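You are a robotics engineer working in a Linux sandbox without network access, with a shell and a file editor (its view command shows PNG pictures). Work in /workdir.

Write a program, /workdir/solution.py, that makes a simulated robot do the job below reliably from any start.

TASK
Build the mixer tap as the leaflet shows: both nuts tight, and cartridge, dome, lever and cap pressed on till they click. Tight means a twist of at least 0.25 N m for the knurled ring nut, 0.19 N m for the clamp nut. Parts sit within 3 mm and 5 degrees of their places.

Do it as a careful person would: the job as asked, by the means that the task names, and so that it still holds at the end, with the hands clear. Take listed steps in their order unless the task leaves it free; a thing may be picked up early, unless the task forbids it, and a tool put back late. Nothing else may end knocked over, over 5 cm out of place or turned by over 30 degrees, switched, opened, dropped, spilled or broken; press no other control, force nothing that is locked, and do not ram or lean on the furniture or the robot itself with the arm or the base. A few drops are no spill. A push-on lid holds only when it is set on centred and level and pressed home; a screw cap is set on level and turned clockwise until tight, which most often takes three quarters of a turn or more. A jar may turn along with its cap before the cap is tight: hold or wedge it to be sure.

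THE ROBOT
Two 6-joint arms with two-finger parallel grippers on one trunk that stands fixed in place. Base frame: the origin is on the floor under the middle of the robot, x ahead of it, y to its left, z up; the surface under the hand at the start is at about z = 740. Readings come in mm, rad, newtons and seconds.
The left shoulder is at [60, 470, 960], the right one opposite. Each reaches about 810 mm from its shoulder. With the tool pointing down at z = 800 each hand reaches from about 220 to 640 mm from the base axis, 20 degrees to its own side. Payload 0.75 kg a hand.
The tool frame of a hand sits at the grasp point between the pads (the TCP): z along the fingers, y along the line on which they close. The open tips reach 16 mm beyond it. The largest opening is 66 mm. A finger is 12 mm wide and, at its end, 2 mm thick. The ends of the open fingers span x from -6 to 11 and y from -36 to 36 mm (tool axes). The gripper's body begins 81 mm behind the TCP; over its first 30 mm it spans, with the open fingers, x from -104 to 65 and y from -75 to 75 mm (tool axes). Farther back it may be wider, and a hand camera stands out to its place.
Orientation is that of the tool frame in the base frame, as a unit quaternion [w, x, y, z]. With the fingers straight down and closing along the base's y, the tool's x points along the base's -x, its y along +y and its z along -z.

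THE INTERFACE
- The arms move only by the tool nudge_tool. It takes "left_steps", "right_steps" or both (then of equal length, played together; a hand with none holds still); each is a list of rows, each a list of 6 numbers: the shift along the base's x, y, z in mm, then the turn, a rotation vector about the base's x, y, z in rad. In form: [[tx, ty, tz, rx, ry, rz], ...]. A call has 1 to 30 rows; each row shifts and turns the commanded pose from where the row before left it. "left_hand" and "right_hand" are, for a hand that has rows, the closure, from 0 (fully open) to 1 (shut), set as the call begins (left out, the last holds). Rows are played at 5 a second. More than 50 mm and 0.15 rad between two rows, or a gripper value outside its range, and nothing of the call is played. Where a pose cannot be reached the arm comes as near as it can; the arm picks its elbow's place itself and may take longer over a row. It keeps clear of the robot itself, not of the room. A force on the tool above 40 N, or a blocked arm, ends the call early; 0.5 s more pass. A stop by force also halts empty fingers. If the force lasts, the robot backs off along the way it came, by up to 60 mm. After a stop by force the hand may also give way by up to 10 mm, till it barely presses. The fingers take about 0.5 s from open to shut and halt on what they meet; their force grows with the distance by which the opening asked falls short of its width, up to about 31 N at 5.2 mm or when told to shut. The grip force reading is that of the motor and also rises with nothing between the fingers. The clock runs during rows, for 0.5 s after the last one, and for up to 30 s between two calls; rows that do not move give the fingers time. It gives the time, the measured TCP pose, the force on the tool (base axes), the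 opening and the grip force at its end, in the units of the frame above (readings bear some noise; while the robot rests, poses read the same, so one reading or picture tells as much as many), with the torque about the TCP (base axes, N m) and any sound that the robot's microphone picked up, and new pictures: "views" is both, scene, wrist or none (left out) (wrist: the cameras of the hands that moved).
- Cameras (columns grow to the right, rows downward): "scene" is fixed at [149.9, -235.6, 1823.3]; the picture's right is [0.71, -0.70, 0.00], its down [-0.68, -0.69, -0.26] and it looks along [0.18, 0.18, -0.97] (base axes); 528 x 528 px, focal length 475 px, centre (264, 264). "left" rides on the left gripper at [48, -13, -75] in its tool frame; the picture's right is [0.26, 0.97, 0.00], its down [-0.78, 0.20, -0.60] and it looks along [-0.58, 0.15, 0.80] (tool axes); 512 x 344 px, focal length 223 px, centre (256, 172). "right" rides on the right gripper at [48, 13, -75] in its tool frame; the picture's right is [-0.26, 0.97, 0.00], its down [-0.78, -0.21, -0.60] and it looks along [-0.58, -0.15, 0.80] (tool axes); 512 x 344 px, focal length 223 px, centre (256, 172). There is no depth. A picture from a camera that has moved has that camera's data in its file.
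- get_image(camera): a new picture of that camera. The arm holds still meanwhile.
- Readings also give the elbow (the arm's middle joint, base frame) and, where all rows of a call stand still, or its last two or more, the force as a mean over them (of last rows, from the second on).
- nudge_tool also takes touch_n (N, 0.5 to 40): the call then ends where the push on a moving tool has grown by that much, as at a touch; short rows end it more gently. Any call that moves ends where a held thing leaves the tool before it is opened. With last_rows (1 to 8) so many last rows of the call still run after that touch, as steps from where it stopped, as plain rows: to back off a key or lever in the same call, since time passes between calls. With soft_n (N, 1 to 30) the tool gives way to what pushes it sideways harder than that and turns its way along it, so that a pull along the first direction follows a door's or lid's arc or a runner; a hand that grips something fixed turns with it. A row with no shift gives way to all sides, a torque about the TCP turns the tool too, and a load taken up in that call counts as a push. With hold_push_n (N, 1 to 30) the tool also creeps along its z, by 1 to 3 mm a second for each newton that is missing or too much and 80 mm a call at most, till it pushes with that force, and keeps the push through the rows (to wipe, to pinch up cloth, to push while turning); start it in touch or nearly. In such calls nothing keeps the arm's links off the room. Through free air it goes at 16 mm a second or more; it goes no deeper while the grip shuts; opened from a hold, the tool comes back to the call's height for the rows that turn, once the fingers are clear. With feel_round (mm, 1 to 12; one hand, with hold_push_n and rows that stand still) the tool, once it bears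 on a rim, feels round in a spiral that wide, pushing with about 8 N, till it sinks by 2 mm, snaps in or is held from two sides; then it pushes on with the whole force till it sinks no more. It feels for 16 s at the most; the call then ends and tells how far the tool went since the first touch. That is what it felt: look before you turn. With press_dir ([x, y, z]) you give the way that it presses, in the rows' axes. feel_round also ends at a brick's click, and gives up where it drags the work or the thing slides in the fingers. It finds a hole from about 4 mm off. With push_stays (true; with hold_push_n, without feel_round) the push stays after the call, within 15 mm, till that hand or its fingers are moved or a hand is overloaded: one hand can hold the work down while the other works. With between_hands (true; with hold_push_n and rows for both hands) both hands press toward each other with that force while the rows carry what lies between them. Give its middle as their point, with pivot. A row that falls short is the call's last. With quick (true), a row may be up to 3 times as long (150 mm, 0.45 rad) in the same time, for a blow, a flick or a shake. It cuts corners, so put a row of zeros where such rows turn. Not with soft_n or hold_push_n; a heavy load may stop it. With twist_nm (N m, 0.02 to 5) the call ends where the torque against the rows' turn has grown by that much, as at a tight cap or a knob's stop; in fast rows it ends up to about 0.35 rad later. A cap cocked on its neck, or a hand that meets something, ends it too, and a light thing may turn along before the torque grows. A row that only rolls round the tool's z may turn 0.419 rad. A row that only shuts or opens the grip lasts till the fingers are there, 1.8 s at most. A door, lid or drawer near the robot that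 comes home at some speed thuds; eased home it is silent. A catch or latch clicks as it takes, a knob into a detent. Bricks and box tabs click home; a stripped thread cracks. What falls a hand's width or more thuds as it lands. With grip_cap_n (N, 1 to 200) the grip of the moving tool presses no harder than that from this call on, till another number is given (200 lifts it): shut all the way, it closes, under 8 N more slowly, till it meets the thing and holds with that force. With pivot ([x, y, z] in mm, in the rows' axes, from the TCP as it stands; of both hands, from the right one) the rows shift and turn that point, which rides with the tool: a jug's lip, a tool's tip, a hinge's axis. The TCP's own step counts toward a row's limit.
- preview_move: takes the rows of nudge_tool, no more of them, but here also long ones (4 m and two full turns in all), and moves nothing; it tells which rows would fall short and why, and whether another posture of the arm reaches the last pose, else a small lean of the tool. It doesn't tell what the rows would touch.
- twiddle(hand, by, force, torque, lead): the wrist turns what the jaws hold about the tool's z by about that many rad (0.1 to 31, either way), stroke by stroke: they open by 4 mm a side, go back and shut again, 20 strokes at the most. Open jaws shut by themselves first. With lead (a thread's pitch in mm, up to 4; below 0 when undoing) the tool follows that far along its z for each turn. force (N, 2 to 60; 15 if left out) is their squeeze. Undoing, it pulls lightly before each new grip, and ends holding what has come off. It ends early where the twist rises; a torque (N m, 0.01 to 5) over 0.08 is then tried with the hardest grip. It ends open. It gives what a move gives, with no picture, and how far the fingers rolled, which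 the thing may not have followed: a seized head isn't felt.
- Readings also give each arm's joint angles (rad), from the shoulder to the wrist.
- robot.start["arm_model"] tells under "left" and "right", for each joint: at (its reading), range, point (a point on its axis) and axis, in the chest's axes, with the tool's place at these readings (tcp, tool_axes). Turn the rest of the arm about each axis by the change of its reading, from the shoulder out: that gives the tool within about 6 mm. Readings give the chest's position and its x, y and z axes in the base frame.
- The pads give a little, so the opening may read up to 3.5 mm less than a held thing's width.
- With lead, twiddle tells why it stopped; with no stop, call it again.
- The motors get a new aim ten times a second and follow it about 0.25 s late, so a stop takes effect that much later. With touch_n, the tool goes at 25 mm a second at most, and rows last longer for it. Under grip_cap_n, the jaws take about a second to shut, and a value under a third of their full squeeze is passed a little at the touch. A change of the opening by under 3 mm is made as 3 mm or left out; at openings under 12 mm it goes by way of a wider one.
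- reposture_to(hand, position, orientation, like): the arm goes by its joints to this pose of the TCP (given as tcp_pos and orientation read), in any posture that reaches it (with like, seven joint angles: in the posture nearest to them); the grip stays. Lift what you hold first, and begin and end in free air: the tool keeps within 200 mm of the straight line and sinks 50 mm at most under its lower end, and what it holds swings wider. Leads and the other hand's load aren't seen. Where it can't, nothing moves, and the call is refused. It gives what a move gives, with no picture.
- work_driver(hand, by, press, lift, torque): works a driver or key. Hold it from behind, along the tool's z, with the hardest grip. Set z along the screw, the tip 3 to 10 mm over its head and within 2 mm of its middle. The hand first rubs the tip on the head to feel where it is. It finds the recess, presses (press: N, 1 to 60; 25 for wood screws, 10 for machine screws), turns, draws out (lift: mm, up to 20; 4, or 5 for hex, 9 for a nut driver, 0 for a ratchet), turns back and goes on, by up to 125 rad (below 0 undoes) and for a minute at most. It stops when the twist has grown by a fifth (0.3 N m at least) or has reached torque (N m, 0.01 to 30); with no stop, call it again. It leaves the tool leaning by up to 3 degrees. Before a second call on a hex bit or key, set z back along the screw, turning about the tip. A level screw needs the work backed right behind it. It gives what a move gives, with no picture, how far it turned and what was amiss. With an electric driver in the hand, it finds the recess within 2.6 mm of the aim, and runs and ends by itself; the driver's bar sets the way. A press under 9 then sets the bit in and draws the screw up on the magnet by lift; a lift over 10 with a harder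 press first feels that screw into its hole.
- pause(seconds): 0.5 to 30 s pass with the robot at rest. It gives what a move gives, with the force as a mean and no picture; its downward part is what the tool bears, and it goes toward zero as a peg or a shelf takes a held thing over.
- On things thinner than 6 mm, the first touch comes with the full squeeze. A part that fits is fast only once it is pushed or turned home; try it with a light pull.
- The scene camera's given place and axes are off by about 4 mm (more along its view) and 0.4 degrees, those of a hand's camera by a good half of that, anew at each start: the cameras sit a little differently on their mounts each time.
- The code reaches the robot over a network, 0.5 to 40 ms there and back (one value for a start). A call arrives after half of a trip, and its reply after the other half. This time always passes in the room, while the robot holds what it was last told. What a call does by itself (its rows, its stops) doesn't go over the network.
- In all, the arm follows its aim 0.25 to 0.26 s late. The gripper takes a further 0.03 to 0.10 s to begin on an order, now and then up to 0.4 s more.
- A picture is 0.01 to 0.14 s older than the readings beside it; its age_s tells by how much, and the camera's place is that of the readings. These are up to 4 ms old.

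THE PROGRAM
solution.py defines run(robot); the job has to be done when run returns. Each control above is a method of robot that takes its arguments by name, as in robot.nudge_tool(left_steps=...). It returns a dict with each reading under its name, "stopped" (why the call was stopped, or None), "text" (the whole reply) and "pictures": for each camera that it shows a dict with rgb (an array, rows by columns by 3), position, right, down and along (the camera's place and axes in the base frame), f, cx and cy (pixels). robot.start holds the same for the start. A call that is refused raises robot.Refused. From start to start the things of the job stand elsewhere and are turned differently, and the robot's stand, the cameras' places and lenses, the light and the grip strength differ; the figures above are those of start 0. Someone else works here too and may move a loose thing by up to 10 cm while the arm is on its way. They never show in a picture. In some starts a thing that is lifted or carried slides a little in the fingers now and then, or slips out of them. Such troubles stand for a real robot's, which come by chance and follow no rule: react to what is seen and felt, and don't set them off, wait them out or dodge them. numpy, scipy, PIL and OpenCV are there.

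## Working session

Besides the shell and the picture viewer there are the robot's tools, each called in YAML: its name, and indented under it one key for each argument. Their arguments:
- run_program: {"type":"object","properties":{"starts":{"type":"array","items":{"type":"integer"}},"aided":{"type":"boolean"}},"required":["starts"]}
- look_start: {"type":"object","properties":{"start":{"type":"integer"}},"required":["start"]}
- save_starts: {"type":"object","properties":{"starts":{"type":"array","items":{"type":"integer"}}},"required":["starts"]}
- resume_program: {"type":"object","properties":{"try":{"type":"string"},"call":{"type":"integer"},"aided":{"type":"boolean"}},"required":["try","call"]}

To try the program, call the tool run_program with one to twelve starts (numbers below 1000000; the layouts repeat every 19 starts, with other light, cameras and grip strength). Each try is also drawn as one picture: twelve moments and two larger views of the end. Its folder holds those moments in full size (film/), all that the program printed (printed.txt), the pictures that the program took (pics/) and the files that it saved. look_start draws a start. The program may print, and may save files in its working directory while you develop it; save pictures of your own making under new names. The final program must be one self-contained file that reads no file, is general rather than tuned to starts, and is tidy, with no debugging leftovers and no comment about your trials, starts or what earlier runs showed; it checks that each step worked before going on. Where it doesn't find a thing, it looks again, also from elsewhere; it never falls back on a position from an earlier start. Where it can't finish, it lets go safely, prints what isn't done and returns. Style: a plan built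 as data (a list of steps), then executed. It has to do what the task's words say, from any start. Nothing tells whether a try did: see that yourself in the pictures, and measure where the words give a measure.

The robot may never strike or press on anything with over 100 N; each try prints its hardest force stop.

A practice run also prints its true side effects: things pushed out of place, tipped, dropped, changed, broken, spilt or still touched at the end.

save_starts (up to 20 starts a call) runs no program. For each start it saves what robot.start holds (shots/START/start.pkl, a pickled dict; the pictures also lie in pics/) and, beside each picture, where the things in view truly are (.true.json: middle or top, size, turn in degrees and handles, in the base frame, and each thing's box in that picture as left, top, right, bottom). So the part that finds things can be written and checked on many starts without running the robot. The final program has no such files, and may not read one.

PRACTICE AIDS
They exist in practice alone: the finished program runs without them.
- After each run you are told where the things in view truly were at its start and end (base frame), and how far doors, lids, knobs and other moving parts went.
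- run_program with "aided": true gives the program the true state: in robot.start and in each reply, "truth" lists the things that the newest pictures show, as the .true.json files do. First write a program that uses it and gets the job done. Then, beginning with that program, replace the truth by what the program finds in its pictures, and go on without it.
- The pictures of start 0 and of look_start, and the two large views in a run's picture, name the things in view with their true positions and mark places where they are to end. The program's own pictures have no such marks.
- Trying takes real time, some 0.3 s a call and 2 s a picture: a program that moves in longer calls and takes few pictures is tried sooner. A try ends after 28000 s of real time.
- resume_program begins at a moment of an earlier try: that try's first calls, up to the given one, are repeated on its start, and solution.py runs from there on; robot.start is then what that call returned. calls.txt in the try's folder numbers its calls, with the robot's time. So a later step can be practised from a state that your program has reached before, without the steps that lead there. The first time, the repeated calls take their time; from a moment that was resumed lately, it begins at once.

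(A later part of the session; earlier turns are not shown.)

```bash
cd /workdir; cat src/h_space.py src/i_find.py
```

```text
# ---------------------------------------------------------------- the workplace as a map of heights

LOW, HIGH = np.array([-296.0, -480.0]), np.array([260.0, 480.0])    # the mapped area, in the board's frame
TRUNK_X, TRUNK_Z = 197.0, 850.0     # the hands keep this far in front of the robot's own stand, or over it


class Relief:
    """The height of what stands at each place on and around the board."""

    CELL = 2.0
    SIZE = ((HIGH - LOW) / CELL).astype(int)

    def __init__(self, board, heights=None):
        self.board, self.scale = board, np.float32(np.c_[board.R.T[:2, :2], board.inv.p[:2] - LOW] / self.CELL)
        self.heights = np.full(self.SIZE, TABLE_Z, np.float32) if heights is None else heights

    def cells(self, points):
        """The numbers of the cells under points."""
        rows, columns = (np.clip(points[..., 0] * a + points[..., 1] * b + c, 0, size - 1).astype(np.int32)
                         for (a, b, c), size in zip(self.scale, self.SIZE))
        return rows * np.int32(self.SIZE[1]) + columns

    def places(self):
        """The middle of each cell, at its height."""
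        local = LOW + (grid(*map(np.arange, self.SIZE)) + 0.5) * self.CELL
        return np.c_[self.board(np.c_[local, 0 * local[:, 0]])[:, :2], self.heights.ravel()].reshape(*self.SIZE, 3)

    def at(self, points):
        return self.heights.take(self.cells(points))

    def plus(self, things, margin=0):
        """This relief with things added, each made wider by the margin."""
        tops = np.zeros_like(self.heights)
        for thing in things:
            points = thing.pose(thing.shape.surface(1.5))
            np.maximum.at(tops.reshape(-1), self.cells(points), np.float32(points[:, 2]))
        return Relief(self.board, np.maximum(self.heights, widened(tops, margin)))

    def widened(self, margin):
        return Relief(self.board, widened(self.heights, margin))

    def lift(self, points):
        """By how much a body's points would have to rise to be clear of it."""
        return (self.at(points) - points[..., 2]).max(-1)


def widened(image, margin):
    """An image's high values spread by a margin (mm), or its low ones if that is negative."""
    size = 2 * round(abs(margin) / Relief.CELL) + 1
    disc = cv2.getStructuringElement(cv2.MORPH_ELLIPSE, (size, size))
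    return (cv2.dilate if margin > 0 else cv2.erode)(image, disc, borderValue=0)


def bare_ground(board):
    ground = Relief(board)
    local = board.inv(Relief(board).places)[..., :2]
    for block in BOARD.solids:
        ground.heights[np.all((local > block.low[:2]) & (local < block.high[:2]), -1)] = BOARD_Z + block.high[2]
    return ground


def come_to_rest(shape, centres, axes, ground, strides=(14, 14, 14, 14, 7, 7, 3.5, 2, 1)):
    """Tips a shape, from each of the axes, till its centre of mass lies lowest at each of the places. Returns poses."""
    points = (shape.surface(min(shape.radius / 6, 10)) - shape.centre).astype(np.float32)
    centres, axes = np.float32(np.multiply(centres, [1, 1, 0])), np.array(axes, np.float32)
    ways = [ground.board.R @ about(Z, yaw) @ X for yaw in range(0, 360, 45)]
    heights = ground.lift(points @ axes.swapaxes(1, 2) + centres[:, None])
    busy = np.arange(len(axes))
    for k, stride in enumerate(strides):
        tried = np.array([about(way, stride) for way in ways], np.float32)[:, None] @ axes[busy]
        lifts = np.array([ground.lift(points @ each.swapaxes(1, 2) + centres[busy, None]) for each in tried])
        best, each = lifts.argmin(0), np.arange(len(busy))
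        lower = lifts[best, each] < heights[busy] - 0.02
        axes[busy[lower]], heights[busy[lower]] = tried[best, each][lower], lifts[best, each][lower]
        busy = busy[lower] if strides[k + 1:k + 2] == (stride,) else np.arange(len(axes))
    return [Pose(centre + Z * height - R @ shape.centre, R) for centre, height, R in zip(centres, heights, axes)]


@functools.cache
def stances(name):
    """The ways in which a part can lie on a flat top (z = 0), as poses with its centre of mass over the origin."""
    shape, flat = SHAPES[name], Relief(Pose(), np.zeros(Relief.SIZE, np.float32))
    axes = [np.eye(3), about(X, 90), about(X, -90), about(X, 180)]
    poses = come_to_rest(shape, np.zeros((4, 3)), axes, flat, (4, 4, 4, 4, 2, 2, 1, 1, 0.5, 0.5) * (name in POINTED))
    return dict(zip(("upright", "on its side", "on its other side", "upside down"), poses))


# ---------------------------------------------------------------- finding things

PALE, BLACK, WHITE, SCARLET, YELLOW, AZURE, BARE, EVERY = range(8)
COLOURS = {"base seal": BLACK, "cap": BLACK, "slide ring": WHITE, "limiter ring": SCARLET, "clamp nut": YELLOW, "cartridge": AZURE}
BOARD_COLOUR = np.array([75, 78, 82])
LEAFLET_FOOT = np.array([(0, y, 0) for y in np.linspace(-210, 210, 40)])
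LEAFLET_SLOPE = 2.1     # the steepest that it stands


def seek(thing, pictures, shifts, yaws, blur):
    """Tries the outline of a thing that stands level at all shifts and yaws, and fits it. Returns the share that is seen."""
    start, options = thing.pose, []
    for yaw in yaws:
        thing.pose, scores = start.turned(about(Z, yaw)), np.zeros(len(shifts))
        for picture in pictures:
            points, _, normals, _, weights, rows = (values[::4] for values in picture.expect(thing))
            rise = picture.rise(blur, picture.project(points + shifts[:, None]), normals, thing.shape.wires[rows, 12:15])
            scores += np.clip(rise * 8 * blur, 0, 1) @ weights
        options.append((scores.max(), thing.pose.shifted(shifts[scores.argmax()])))
    thing.pose = max(options, key=lambda option: option[0])[1]
    return fit(thing, pictures, ON_A_SURFACE, (8, 5, 3, 2))


def tones(colours):
    """Redness, blueness and lightness."""
    red, green, blue = np.moveaxis(np.log(colours + 4), -1, 0)
    return np.stack([red - green, blue - green, green], -1)


def white_balance(pictures, board):
    """The gains that give the board its standard colour, whatever the light and the camera's cast."""
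    points = board.pose(grid(steps(-95, 95, 10), steps(-330, 330, 10), [0]))
    colours = np.concatenate([p.sample(p.project(points), p.rgb)[p.shows(p.project(points))] for p in pictures])
    return BOARD_COLOUR / np.exp(np.median(np.log(colours + 0.5) - np.log(colours + 0.5)[:, 1:2], 0)) / np.median(colours[:, 1])


class Haze:
    """For each point in the space over the table: the share of the pictures that show each colour there."""

    LAYER, LAYERS = 6.0, 15

    def __init__(self, pictures, ground):
        self.ground, (rows, columns) = ground, Relief.SIZE
        votes = np.zeros((2, self.LAYERS, rows, columns, 4), np.float32)
        for picture in pictures:
            red, blue, light = np.moveaxis(tones(picture.image) - np.float32(tones(BOARD_COLOUR)), -1, 0)
            grey = (red > 0.075) & (red < 0.32) & (blue > -0.4)
            masks = np.stack([(red > 0.075) & (red < 0.6) & (blue > -0.7), grey & (light < 0.2), grey & (light > 0.65), red > 0.7,
                              (blue < -0.7) & (red < 0.7), blue > 0.15, (red < 0.075) & (abs(blue + 0.1) < 0.25), red < 9], -1)
            rays = unit(np.c_[grid(*map(np.arange, red.shape))[:, ::-1] - picture.centre, np.full(red.size, picture.f)])
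            weight = np.clip(-rays @ picture.camera.R[2] - 0.45, 0, 1).reshape(red.shape) * widened(picture.free, -12)
            masks = masks * np.float32(weight[..., None] * (250 / (picture.camera.p[2] - TABLE_Z)) ** 2)
            halves = [np.ascontiguousarray(half) for half in np.split(masks, 2, -1)]
            lens = np.array([[picture.f, 0, picture.centre[0]], [0, picture.f, picture.centre[1]], Z]) @ picture.camera.R.T
            for layer in range(self.LAYERS):
                first = ground.board([*LOW + Relief.CELL / 2, TABLE_Z - BOARD_Z + layer * self.LAYER]) - picture.camera.p
                plane = lens @ np.c_[ground.board.R[:, 1::-1] * Relief.CELL, first]
                ahead = np.uint8(plane[2, 0] * np.arange(columns) + plane[2, 1] * np.arange(rows)[:, None] > -plane[2, 2])
                for total, half in zip(votes, halves):
                    seen = cv2.warpPerspective(half, plane, (columns, rows), flags=cv2.WARP_INVERSE_MAP | cv2.INTER_NEAREST)
                    cv2.add(total[layer], seen, total[layer], ahead)
        votes[1, ..., 3] += 0.01
        self.shares = np.empty((EVERY, self.LAYERS, rows, columns), np.float32)
        for colour, shares in enumerate(self.shares):
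            shares[:] = votes[colour // 4, ..., colour % 4] / votes[1, ..., 3]
        self.shares[PALE] *= TABLE_Z + self.LAYER * np.arange(self.LAYERS)[:, None, None] > ground.heights - 2

    def voxels(self, points):
        layers = np.clip(np.rint((points[..., 2] - TABLE_Z) / self.LAYER), 0, self.LAYERS - 1).astype(np.int32)
        return layers * np.int32(Relief.SIZE.prod()) + self.ground.cells(points)

    def contrast(self, colour, points, ways, across=((-2.5, 4),)):
        """How much more of a colour there is inside an outline than outside."""
        inside, outside = (sum(self.shares[colour].take(self.voxels(points + k * ways)) for k in side) for side in zip(*across))
        return (inside - outside).mean(-1) / len(across)

    def rate(self, colour, shape, wires, poses):
        origins, axes = np.array([pose.p for pose in poses]), np.array([pose.R.T for pose in poses])
        points, ways, _ = outline(wires, axes[:, :, 2] * 400 + shape.centre)
        return self.contrast(colour, points @ axes + origins[:, None], ways @ axes, ((-1.5, 2), (-3.5, 5)))

    def scan(self, colour, points, ways, places):
        """The mean contrast of an outline about the origin, when it is put at each of the places."""
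        origin, shares = self.ground.board([1, 1, TABLE_Z - BOARD_Z]), self.shares[colour]
        inside, outside = (self.voxels(origin + points + k * ways) - self.voxels(origin) for k in (-2.5, 4))
        voxels = self.voxels(places)[:, None]
        return (shares.take(voxels + inside, mode="clip") - shares.take(voxels + outside, mode="clip")).mean(1)


def find_leaflet(haze):
    """The leaflet's foot, a pale straight edge behind the board. Returns the heights of the leaflet."""
    ground, options = haze.ground, []
    places = ground.board(grid(steps(105, 250, 3), steps(-200, 200, 8), [TABLE_Z - BOARD_Z]))
    ends = np.array([(x, y, 1.7 * x) for x in (5, 10, 15, 20) for y in (-210, 210)])
    points, ways = np.r_[LEAFLET_FOOT, ends], np.r_[LEAFLET_FOOT * 0 - X, unit(ends * Y)] * 1.5
    for yaw in np.arange(-24, 24.1, 1.5):
        R = ground.board.R @ about(Z, yaw)
        scores = haze.contrast(PALE, points @ R.T + places[:, None], ways @ R.T)
        options.append((scores.max(), Pose(places[scores.argmax()], R)))
    score, foot = max(options, key=lambda option: option[0])
    local = foot.inv(ground.places)
    return np.float32(TABLE_Z + np.clip(local[..., 0] * LEAFLET_SLOPE, 0, 280) * (abs(local[..., 1]) < 220) * (score > 0.15))


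def find_table(haze):
    """Which cells lie over the table."""
    bare = widened(widened(np.uint8(haze.shares[BARE, 1] > 0.7), -10), 10)
    patches = cv2.findContours(bare, cv2.RETR_EXTERNAL, cv2.CHAIN_APPROX_SIMPLE)[0]
    patches = [patch for patch in patches if cv2.contourArea(patch) > 1000 and LOW[0] + patch[:, 0, 1].max() * Relief.CELL > 0]
    if not patches:
        raise Trouble("the table is not in sight")
    hull = cv2.convexHull(np.concatenate(patches))
    return widened(cv2.fillConvexPoly(np.zeros_like(bare), hull, 1), -8)


def skyline(shape, axes, colour, count=48):
    """The numbers of some wires that show from above and border on the colour."""
    eye = axes.T @ Z * 400 + shape.centre
    points, ways, shown = outline(shape.wires, eye)
    beside = Shape.beside(shape.wires, points, ways)
    shown &= (colour == PALE) | np.all(shape.wires[:, 12:15] == shape.wires[0, 12:15], 1)
    rows = np.flatnonzero(shown & ~shape.hides(beside, eye) & (shape.depth(beside + 3.5 * ways) < 0))
    lengths = np.cumsum(shape.wires[rows, 17])
    return rows[np.searchsorted(lengths, np.linspace(0, lengths[-1], count, endpoint=False))]


def guesses(name, haze, free):
    """For each stance of a part the poses, at rest, in which it fits the haze best. `free` marks the cells to try."""
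    shape, colour, ground = SHAPES[name], COLOURS.get(name, PALE), haze.ground
    hazy = widened((haze.shares[colour, :11].max(0) > 0.5) * free, min(shape.radius, 28))
    places = ground.places[::2, ::2][(hazy * free)[::2, ::2] > 0]
    for stance, rest in stances(name).items():
        if stance == "on its other side" and name not in POINTED or stance == "upside down" and name in RINGS:
            continue
        wires, spins = shape.wires[skyline(shape, rest.R, colour)], name in POINTED or "side" in stance
        points, ways, _ = outline(wires, rest.R[2] * 400 + shape.centre)
        turns = np.array([about(Z, yaw) for yaw in np.arange(0, 360, min(15, 700 / shape.radius) if spins else 360)])
        scores = np.array([haze.scan(colour, rest(points) @ R.T, ways @ (R @ rest.R).T, places) for R in turns])
        which, where = np.unravel_index(np.argsort(-scores, None)[:200 if spins else 2000], scores.shape)
        if not len(where):
            return
        poses = come_to_rest(shape, places[where], turns[which] @ rest.R, ground)
        scores = haze.rate(colour, shape, wires, poses)
        marks = np.array([pose([shape.centre, shape.centre + 45 * Z] + [-shape.radius * X] * (name in POINTED)) for pose in poses])
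        for _ in range(2 + (stance == "upright") * (1 + 2 * (colour == PALE))):
            best = scores.argmax()
            if scores[best] > 0.06:
                yield poses[best]
            scores[norm(marks - marks[best]).max(1) < max(12, shape.radius / 3)] = 0


def best_views(thing, pictures, count):
    """The pictures that show most of a thing's outline."""
    points = thing.pose(thing.shape.wires[::6, :3])
    merits = [(p.shows(p.project(points)) / norm(points - p.camera.p)).sum() for p in pictures]
    return [pictures[k] for k in np.argsort(merits)[::-1][:count] if merits[k] > 0]


def sharpness(shape, poses, pictures, blur=1.3):
    """For each of many poses of a shape, how well the pictures show its outline there."""
    wires = shape.wires[::1 + len(shape.wires) // 90]
    origins, axes = np.array([pose.p for pose in poses])[:, None], np.array([pose.R.T for pose in poses])
    found, sought = 0, 1
    for picture in pictures:
        eyes = np.array([pose.inv(picture.camera.p) for pose in poses])
        points, ways, shown = outline(wires, eyes)
        middle = len(poses) // 2
        shown &= ~shape.hides(Shape.beside(wires, points[middle], ways[middle]), eyes[middle])
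        pixels = picture.project(points @ axes + origins)
        normals = unit(picture.project((points + ways * 0.1) @ axes + origins) - pixels)
        rise, weights = np.maximum(picture.rise(blur, pixels, normals, wires[:, 12:15]), 0), shown * picture.shows(pixels) * wires[:, 17]
        found, sought = found + (rise / (rise + 0.1 / blur) * weights).sum(1), sought + weights.sum(1)
    return found / sought


def polish(thing, pictures, ground):
    """Slides and turns a part, at rest, to where its outline is sharpest."""
    shape = thing.shape
    for stride in (8, 8, 4) * (thing.name in POINTED) + (3, 3, 1.5):
        spins = thing.name in POINTED or abs(thing.pose.z[2]) < 0.3
        near = grid([-stride, 0, stride], [-stride, 0, stride], [-stride, 0, stride] if spins else [0])
        axes = [about(Z, k * 50 / shape.radius) @ thing.pose.R for k in near[:, 2]]
        poses = come_to_rest(shape, thing.centre + near, axes, ground, (8, 8, 4, 2, 1))
        thing.pose = poses[sharpness(shape, poses, pictures).argmax()]


def lies_flat(thing):
    return any(abs(angle(thing.pose.z, Z) - angle(rest.z, Z)) < 1.5 for rest in stances(thing.name).values())


def examine(thing, pictures, ground, others=()):
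    """Fits a part that lies at rest. Returns the share of its outline that is seen, and how much outline that is."""
    def fit_leaning(part):
        return fit(part, pictures, (3, 3, 2, 6, 6, 6), (5, 4, 3, 2, 2), others) - 0.05

    polish(thing, pictures, ground)
    share = fit(thing, pictures, (3, 3, 0.2, 0.1, 0.1, 5), (3, 2, 2), others) if lies_flat(thing) else fit_leaning(thing)
    if thing.name in POINTED and 0.2 < share < 0.6:     # it may have rolled against an edge
        points = thing.shape.surface(4)
        for pose in [thing.pose.turned(about(thing.pose.R[:, 0], roll), thing.centre) for roll in (-45, -22, 22, 45)]:
            rolled = Thing(thing.name, thing.shape, pose.shifted(Z * ground.lift(pose(points))))
            better = fit_leaning(rolled)
            if better > share + 0.03 and abs(ground.lift(rolled.pose(points))) < 2.5:
                thing.pose, share = rolled.pose, better
    return share, sum(p.expect(thing, others)[4].sum() for p in pictures)


def fit_in_hand(thing, picture, soft, others):
    """Fits a part between the fingers, where it may have slid or pivoted. Returns the share of its outline that is seen."""
    axes, held = np.kron(np.eye(2), picture.tool.R), picture.tool.inv @ thing.pose
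    prior = axes @ stiffness((2, 1, 2, 5, 4, 2) if soft else (2, 0.4, 2, 0.7, 3, 2)) @ axes.T
    share = fit(thing, [picture], prior, (9, 6, 4, 3, 2), others)
    if share < 0.65:
        poses = [picture.tool @ held.turned(about(Y, pitch), Z * 12).shifted([x, 0, z])
                 for pitch, x, z in grid(range(-36, 37, 6), steps(-8, 8, 2.1), steps(-4, 8, 2.1))]
        doubt = 0 if thing.name in POINTED else 0.005       # for each degree: round parts seldom pivot far
        for k in np.argsort(-sharpness(thing.shape, poses, [picture], 2.5))[:4]:
            other = Thing(thing.name, thing.shape, poses[k])
            better = fit(other, [picture], prior, (6, 4, 3, 2), others) - doubt * angle(other.pose.z, picture.tool.R @ held.z)
            if better > share + 0.12:
                thing.pose, share = other.pose, better
    return share


def right_way_up(thing, picture):
    """A part's pose, turned over if the face that shows in a close picture is not the one expected."""
    eye = unit(thing.pose.inv(picture.camera.p))
    if thing.name not in ("cap", "base ring") or abs(eye[2]) < 0.6:
        return thing.pose
    height = thing.shape.solids[-1].top

    def light(first, last):
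        spokes = np.array([about(Z, k) @ X for k in range(0, 360, 15)])[:, None] * np.arange(first, last + 0.1, 0.5)[:, None]
        return np.log(picture.sample(picture.project(thing.pose(spokes + Z * height * (eye[2] > 0)))).sum(-1) + 10)

    if thing.name == "cap":     # its foot has a dark groove
        foot = np.median(light(9.5, 10.5).mean(1) - light(6, 8.5).min(1)) > 0.22
    else:                       # its foot is chamfered inside, its top outside
        inner, outer = (np.median(abs(np.diff(light(*band))), 0).max() for band in ((24, 25), (27, 28.5)))
        foot = inner > 2.5 * outer
    return thing.pose @ Pose(Z * height, about(X, 180)) if foot == (eye[2] > 0) else thing.pose


def clash(a, b):
    near = norm(a.centre - b.centre) < a.shape.radius + b.shape.radius
    if not near:
        return False
    points = b.pose.inv(a.pose(a.shape.surface(4)))
    return norm(a.centre - b.centre) < 20 or (b.shape.depth(points) > 0).mean() > 0.04


def assign(options, names, things):
    """Chooses, from the options (share, amount of outline, thing), the parts with these names that stay clear of the things."""
    chosen = []
    for share, _, thing in sorted(options, key=lambda option: (0.3 - option[0]) * option[1] ** 0.4):
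        wanted = names.count(thing.name) > sum(other.name == thing.name for _, other in chosen)
        if share > 0.3 and wanted and not any(clash(thing, other) for other in things + [other for _, other in chosen]):
            chosen.append((share, thing))
    for pair in itertools.combinations(range(len(chosen)), 2):
        a, b = (chosen[k] for k in pair)
        swapped = [max(((share, thing) for share, _, thing in options
                        if thing.name == named.name and norm((thing.centre - placed.centre)[:2]) < 8),
                       key=lambda option: option[0], default=(-1, None)) for named, placed in ((a[1], b[1]), (b[1], a[1]))]
        if swapped[0][0] + swapped[1][0] > a[0] + b[0] + 0.01:
            chosen[pair[0]], chosen[pair[1]] = swapped
    return [thing for _, thing in chosen]


def find_parts(names, pictures, haze, free, known):
    """Returns those of the named parts that are found in the free cells, clear of the known things."""
    found = []
    for family in (COLOURS, POINTED, names, names):
        missing = [name for name in names if name in family]
        for thing in found:
            if thing.name in missing:
                missing.remove(thing.name)
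        taken = np.uint8(Relief(haze.ground.board).plus(known[1:] + found, 4).heights > TABLE_Z)
        taken = cv2.drawContours(taken, cv2.findContours(taken, cv2.RETR_EXTERNAL, cv2.CHAIN_APPROX_SIMPLE)[0], -1, 1, -1)
        haze.shares[:BARE] *= free * (1 - taken)
        options = []
        for name in dict.fromkeys(missing):
            for pose in guesses(name, haze, free * (1 - taken)):
                thing = Thing(name, SHAPES[name], pose)
                if not any(clash(thing, other) for other in known[1:] + found):
                    options.append((*examine(thing, best_views(thing, pictures, 5), haze.ground, known[:2]), thing))
        OPTIONS.extend(options)
        found += assign(options, missing, known[1:] + found)
    return found
```

```bash
cd /workdir; cat src/j_grasp.py; sed -n 1,170p src/k_bench.py
```

```text
# ---------------------------------------------------------------- ways to hold the parts

TIP = 16.0          # the finger tips lie this far beyond the TCP
HOUSING = [Block((-24, -77, -110), (24, 77, -74)), Block((-36, -32, -200), (32, 32, -100)), Block((-106, -27, -152), (-30, 27, -106)),
           Block((22, -27, -95), (59, 27, -70)), Block((22, -27, -95), (66, 27, -80))]
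FINGER = np.array([(-75, -28, 24, 28), (-45, -28, 24, 28), (-28, -20, 14, 25), (-15, -14, 12, 14), (0, -8, 10, 6),
                   (TIP, -6, 6, 3)])      # z, least and greatest x, thickness


def facing(yaw, lean=0.0):
    """The tool's axes when its camera looks toward the bearing `yaw`, and its fingers lean that way."""
    return about(Z, yaw) @ about(Y, -lean) @ DOWN


@functools.cache
def gripper(opening):
    """Points on the gripper, in the tool frame, and how far each should stay above things."""
    levels = np.r_[np.arange(TIP, -30, -5.0), np.arange(-35, -75, -10.0)]
    low, high, thick = (np.interp(levels, FINGER[:, 0], FINGER[:, k]) for k in (1, 2, 3))
    fingers = [np.c_[x, side * (opening / 2 + y), levels]
               for side in (1, -1) for x in (low, (low + high) / 2, high) for y in (0 * thick, thick)]
    points = np.concatenate(fingers + [block.surface(16) for block in HOUSING])
    return np.float32(points), np.float32(np.interp(points[:, 2], [-60, -10, 5], [5, 2, -1]))


@dataclass(eq=False)
class Pinch:
    """A round stretch of a part, from height `low` to `high` along an axis, that the fingers can close on."""
    width: float        # as the opening reads when it is held
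    low: float
    high: float
    beyond: float       # how far the tips go past the middle of their touch
    spins: tuple = tuple(range(0, 360, 15))
    leans: tuple = tuple(range(-175, 181, 5))
    axis: Pose = Pose()
    aside: float = 0.0  # for a ring's wall: its distance from the axis

    @property
    def opening(self):
        return min(66, round(self.width + (14 if self.aside else 20)))

    def tool(self, spin, lean):
        R = facing(spin, lean)
        room = -self.beyond * R[2, 2] + math.copysign(6 * R[2, 0], -R[2, 2])
        height = np.clip((self.low if R[2, 2] <= 0 else self.high) + room, self.low, self.high)
        return self.axis @ Pose(Z * height + R @ [0, self.aside, self.beyond - TIP], R)


# The first pinch of a part is the one with which it goes on the tap.
PINCHES = {
    "base seal": [Pinch(4.5, 0.3, 4.5, 3.5, leans=tuple(range(-40, 41, 5)), aside=25.5)],
    "base ring": [Pinch(57, 1.5, 9, 5)],
    "slide ring": [Pinch(53.5, 0.8, 6.2, 4)],
    "spout": [Pinch(55, 43.5, 54, 6, spins=(90, 270), leans=tuple(range(-35, 36, 5))),
              Pinch(21, 33, 33, 10, tuple(range(0, 360, 5)), (-90, 90), Pose(PIPE[0], swing(Z, PIPE[1] - PIPE[0])))],
    "ring nut": [Pinch(54.5, 2.5, 10.5, 6)],
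    "cartridge": [Pinch(22.5, 40, 49, 6, leans=tuple(range(-35, 36, 5))), Pinch(33, 20, 34, 10)],
    "clamp nut": [Pinch(47.5, 6, 18, 10)],
    "limiter ring": [Pinch(30.5, 1, 7.2, 4)],
    "dome": [Pinch(54.5, 8, 22, 10)],
    "lever": [Pinch(43, 4, 17, 10)],
    "cap": [Pinch(22.6, 1.2, 8.5, 4)],
}
TWINS = {"base ring": "ring nut", "ring nut": "base ring"}      # they look alike, but differ in width
# Where the finger tips, at this opening, can press on a part from above.
TOPS = {"cartridge": Pinch(14, 50.5, 50.5, 0), "dome": Pinch(34, 32, 32, 0), "lever": Pinch(26, 20, 20, 0), "cap": Pinch(4, 10.5, 10.5, 0)}
# Where the fingers take a part on the tap to swivel it.
HANDLES = {"spout": Pose([-140, 0, 49], DOWN), "lever": Pose([-85, 0, 28], DOWN)}
# These parts rock upright by themselves when they are let go tipped so far (degrees).
ROCKING = {"spout": 24, "base ring": 70}


@dataclass(eq=False)
class Grasp:
    pinch: Pinch
    lean: int
    tool: Pose      # in the part's frame
    kind: tuple     # grasps of one kind differ only by a turn of a round part about its axis


@functools.cache
def grasps(name):
    """A part's grasps, by their kind."""
    found, shape = {}, SHAPES[name]
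    for number, pinch in enumerate(PINCHES[name]):
        points = gripper(pinch.opening)[0]
        points = np.r_[points, points[points[:, 2] > 0] - Z * 12]
        for spin, lean in itertools.product(pinch.spins, pinch.leans):
            tool = pinch.tool(spin, lean)
            if name not in POINTED or shape.depth(tool(points)).max() < -1.5:
                kind = number, lean, spin * (name in POINTED)
                found.setdefault(kind, []).append(Grasp(pinch, lean, tool, kind))
    return found


def slant(pose):
    """How far a tool is from pointing straight down (degrees)."""
    return math.degrees(math.acos(np.clip(-pose.R[2, 2], -1, 1)))


def backed(tool, distance):
    return tool.shifted(-tool.z * distance)


def clears(relief, tool, opening):
    points, margins = gripper(opening)
    points = tool(points)
    return (relief.at(points) + margins - points[:, 2]).max() < 0


@functools.cache
def set_down_grasps(name, stance):
    """The grasps with which a part can be set down on a flat top, in a stance; tipped, if it cannot be set down level."""
    rest, surface, usable = stances(name)[stance], SHAPES[name].surface(4), []
    tips = (0, ROCKING[name], -ROCKING[name]) if stance == "upright" and name in ROCKING else (0,)
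    for tip, grasp in itertools.product(tips, itertools.chain(*grasps(name).values())):
        axis = X if name in POINTED else grasp.tool.R[:, 1]
        tipped = rest.turned(about(axis, tip), 28 * np.sign(tip) * np.cross(axis, Z))
        tool = tipped.shifted(Z * (rest(surface)[:, 2].min() - tipped(surface)[:, 2].min())) @ grasp.tool
        points, margins = gripper(grasp.pinch.opening)
        level, needed = abs(tool.R[2, 1]) < (0.8 if name in POINTED else 0.05), not tip or slant(rest @ grasp.tool) > 36 + abs(tip)
        if level and needed and slant(tool) < 56 and (tool(points)[:, 2] - margins).min() > 0:
            usable.append(Grasp(grasp.pinch, grasp.lean, rest.inv @ tool, grasp.kind))
    return usable


# ---------------------------------------------------------------- the bench: what is where, and moving over it

# Views of the whole workplace by the left arm (the right arm's are mirrored): aim on the board, bearing, lean.
SURVEY = ((0, 170, 0, -10), (130, 190, 35, 0), (0, 320, 40, -10), (-30, 290, 90, -10), (120, 250, -10, 0), (-130, 290, 0, -25),
          (0, 200, -90, -10), (-120, 90, -60, -20), (-170, 0, -85, -10), (25, 0, -45, 0), (-60, -100, -70, 10))


@dataclass(eq=False)
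class Load:
    thing: Thing
    grasp: Grasp
    pose: Pose      # of the part, in the tool frame


class Bench:
    def __init__(self, robot):
        self.robot = robot
        self.arms = [Arm(robot, hand) for hand in HANDS]
        self.arms[0].fellow, self.arms[1].fellow = self.arms[::-1]
        self.board = self.body = None       # the body's shape grows with each part that is fitted
        self.loose, self.last_seen = [], {}

    @property
    def known(self):
        return [self.board, self.body] + self.loose

    @property
    def ground(self):
        return self.bare.plus([Thing("body", SHAPES["body"], self.body.pose)])

    def relief(self, without=None, margin=4):
        return self.fixed.plus([thing for thing in self.known[1:] if thing is not without], margin)

    # ---- moving

    def park(self, arm):
        rest = Pose([250, math.copysign(450, arm.linkage.shoulder[1]), 1050], DOWN)
        if arm.pose.gap(rest)[0] > 40:
            if self.board is None:
                arm.go(arm.sweep(rest))
            else:
                self.travel(arm, rest, park=False)

    @staticmethod
    def bulk(arm):
        """Points on the gripper and on what it holds, in the tool frame."""
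        points = gripper(round(arm.opening))[0][::2]
        return np.r_[points, arm.load.pose(arm.load.thing.shape.surface(8))] if arm.load else points

    def way(self, arm, goal):
        """The angles along a way to a pose in the open that stays as low as what is under it allows."""
        points, relief = self.bulk(arm), self.relief(arm.load and arm.load.thing, 14)
        direct = arm.sweep(goal, 0.5)
        lifts, count = np.zeros(len(direct)), np.arange(len(direct))
        falls = 11 * np.maximum(0, abs(count - count[:, None]) - 1)
        for _ in range(8):
            path = [arm.raised(q, lift) for q, lift in zip(direct, lifts)]
            lack = np.array([relief.lift(arm.pose_at(q)(points)) + 14 for q in path])
            if lack.max() <= 0:
                break
            lifts = np.maximum(lifts, (np.where(lack > 0, lifts + lack + 3, 0) - falls).max(1))
        up, down = ([arm.raised(direct[end], lift) for lift in np.arange(lifts[end], 0, -11)] for end in (0, -1))
        return up[::-1], path[1:], down[1:] + direct[-1:]

    def travel(self, arm, goal, park=True):
        """Takes the tool to a pose in the open; at half the pace if it holds something."""
        if park:
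            self.park(arm.fellow)
        legs = [leg[::-1][::1 if arm.load else 2][::-1] for leg in self.way(arm, goal)]
        arm.go([q for leg in legs for q in leg + leg[-1:]])
        arm.check_place(arm.pose_at(legs[-1][-1]), 30)

    # ---- looking

    def view(self, arm, aim, yaw, lean=-10, height=260):
        """A picture of a place, from above. Returns none if the arm cannot get there."""
        relief = self.relief(arm.load and arm.load.thing, 20)
        for lean, lift in itertools.product(range(lean, 45, 5), (0, 40, 80)):
            R = facing(yaw, lean)
            ray = R @ about(Y, -20) @ Z
            tool = Pose(aim + ray * (height + lift) / ray[2] - R @ [48, 0, -75], R)
            if arm.reaches(tool, 15) and relief.lift(tool(self.bulk(arm))) < -22:
                self.travel(arm, tool)
                return [arm.look()]
        return []

    def look_over(self, arm):
        side = np.sign(arm.linkage.shoulder[1])
        return sum((self.view(arm, self.board.pose([x, y * side, 0]), yaw * side, lean) for x, y, yaw, lean in SURVEY), [])

    def nearest(self, place):
        """The arm that is busy with a part, or else the one that is nearer to a place."""
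        return min(self.arms, key=lambda arm: (arm.load is None, norm(place - arm.linkage.shoulder)))

    def look_round(self, place, views=((-50, -10), (0, 5), (50, -10), (0, -20))):
        arm, aim = self.nearest(place), np.r_[place[:2], BOARD_Z]
        return sum((self.view(arm, aim, arm.azimuth(aim) + turn_by, lean) for turn_by, lean in views), [])

    def find_board(self):
        """Finds the board from the scene camera. Till more is known, keeps well clear of all on it and behind it."""
        for arm in self.arms:
            self.park(arm)
        board = Thing("board", BOARD, Pose([430, 0, BOARD_Z]))
        scene = Picture(self.robot.get_image(camera="scene")["pictures"]["scene"])
        if seek(board, [scene], grid(steps(-200, 200, 8), steps(-280, 280, 10), [0]), range(-30, 31, 3), 2.0) < 0.3:
            raise Trouble("the board is not in sight")
        self.board, self.body = board, Thing("body", SHAPES["body"], board.pose @ Pose([25, 0, 0]))
        self.bare = bare_ground(board.pose)
        behind = board.pose.inv(self.bare.places)[..., 0] - 135
        self.fixed = Relief(board.pose, np.float32(np.clip(TABLE_Z + behind * LEAFLET_SLOPE, 885, 1020)))

    def survey(self, names):
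        """Looks over everything with both hands' cameras, calibrates the arms on the board, and finds the parts."""
        pictures = []
        for arm in self.arms:
            views, things = self.look_over(arm), [self.board, self.body]
            rough_calibration(arm.calibration, views, things)
            calibrate(arm.calibration, views, things, [], (16, 12, 8, 6))
            share = calibrate(arm.calibration, views, things[:1], things[1:], (4, 3, 2, 2))
            NOTE("calibrated", arm.hand, len(views), share, np.degrees(arm.calibration.values[:6]), arm.calibration.values[6:9], self.body.pose.p)
            if share < 0.45:
                arm.calibration.values[:] = 0
                raise Trouble(f"the {arm.hand} camera's pictures do not fit the board")
            arm.gains = white_balance(views, self.board)
            for picture in views:
                picture.balance(arm.gains)
                picture.mask_fingers(picture.tool, arm.opening)
            pictures += views
        haze = Haze(pictures, self.ground)
        leaflet, table = find_leaflet(haze), find_table(haze)
        aside = abs(self.board.pose.inv(self.bare.places)[..., 1])
        self.table = table * (widened(leaflet, 3) < TABLE_Z + 1) * (aside < 430)
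        self.loose = find_parts(names, pictures, haze, self.table * (haze.ground.heights < 800), self.known[:2])
        parts = Relief(self.board.pose).plus(self.loose, 14).heights > TABLE_Z
        clutter = (haze.shares[BARE, :6].max(0) < 0.3) & ~parts & (widened(self.bare.heights, 8) < BOARD_Z)
        clutter = widened(widened(clutter * np.uint8(table | (aside > 380)), -4), 8) * 21 + (1 - table) * 2 + 60 * (aside > HIGH[1] - 4)
        trunk = TRUNK_Z * (self.bare.places[..., 0] < TRUNK_X + max(arm.calibration.values[6] for arm in self.arms))
        self.fixed = Relief(self.board.pose, np.float32(np.max([self.bare.heights, widened(leaflet, 6), TABLE_Z + clutter, trunk], axis=0)))
        NOTE("found", survey=(self, pictures, haze))

    def lose(self, thing, place):
        self.loose.remove(thing)
        self.last_seen[thing.name] = place

    def search(self, name):
        """Looks for a part again: about the place where it was, then everywhere. Returns it in a list, or none."""
        near = self.last_seen.pop(name, None)
        for everywhere in (False, True)[near is None:]:
            pictures = sum((self.look_over(arm) for arm in self.arms), []) if everywhere else self.look_round(near)
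            if pictures:
                haze = Haze(pictures, self.ground)
                free = self.table * (haze.ground.heights < 800)
                if not everywhere:
                    free = free * (norm((self.bare.places - near)[..., :2]) < 190)
                found = find_parts([name], pictures, haze, free, self.known)
                self.loose += found
                NOTE("searched", name, everywhere, [(t.centre, angle(t.pose.z, Z)) for t in found], survey=(self, pictures, haze))
                if found:
                    return found
        return []

    def see_again(self, thing, picture):
        """Corrects a loose part's pose from a close picture. Returns whether it is still about there."""
        seen = Thing(thing.name, thing.shape, thing.pose)
        spread = (3, 3, 0.1, 0.05, 0.05, 3) if lies_flat(thing) else (2, 2, 1, 1.5, 1.5, 2)
        share = fit(seen, [picture], spread, (9, 6, 4, 3, 2), [other for other in self.known if other is not thing])
        NOTE("see", thing.name, share, seen.pose.p - thing.pose.p, np.degrees(turn_of(seen.pose.R @ thing.pose.R.T)), pic=(picture, [seen]))
        if share > 0.27:
```

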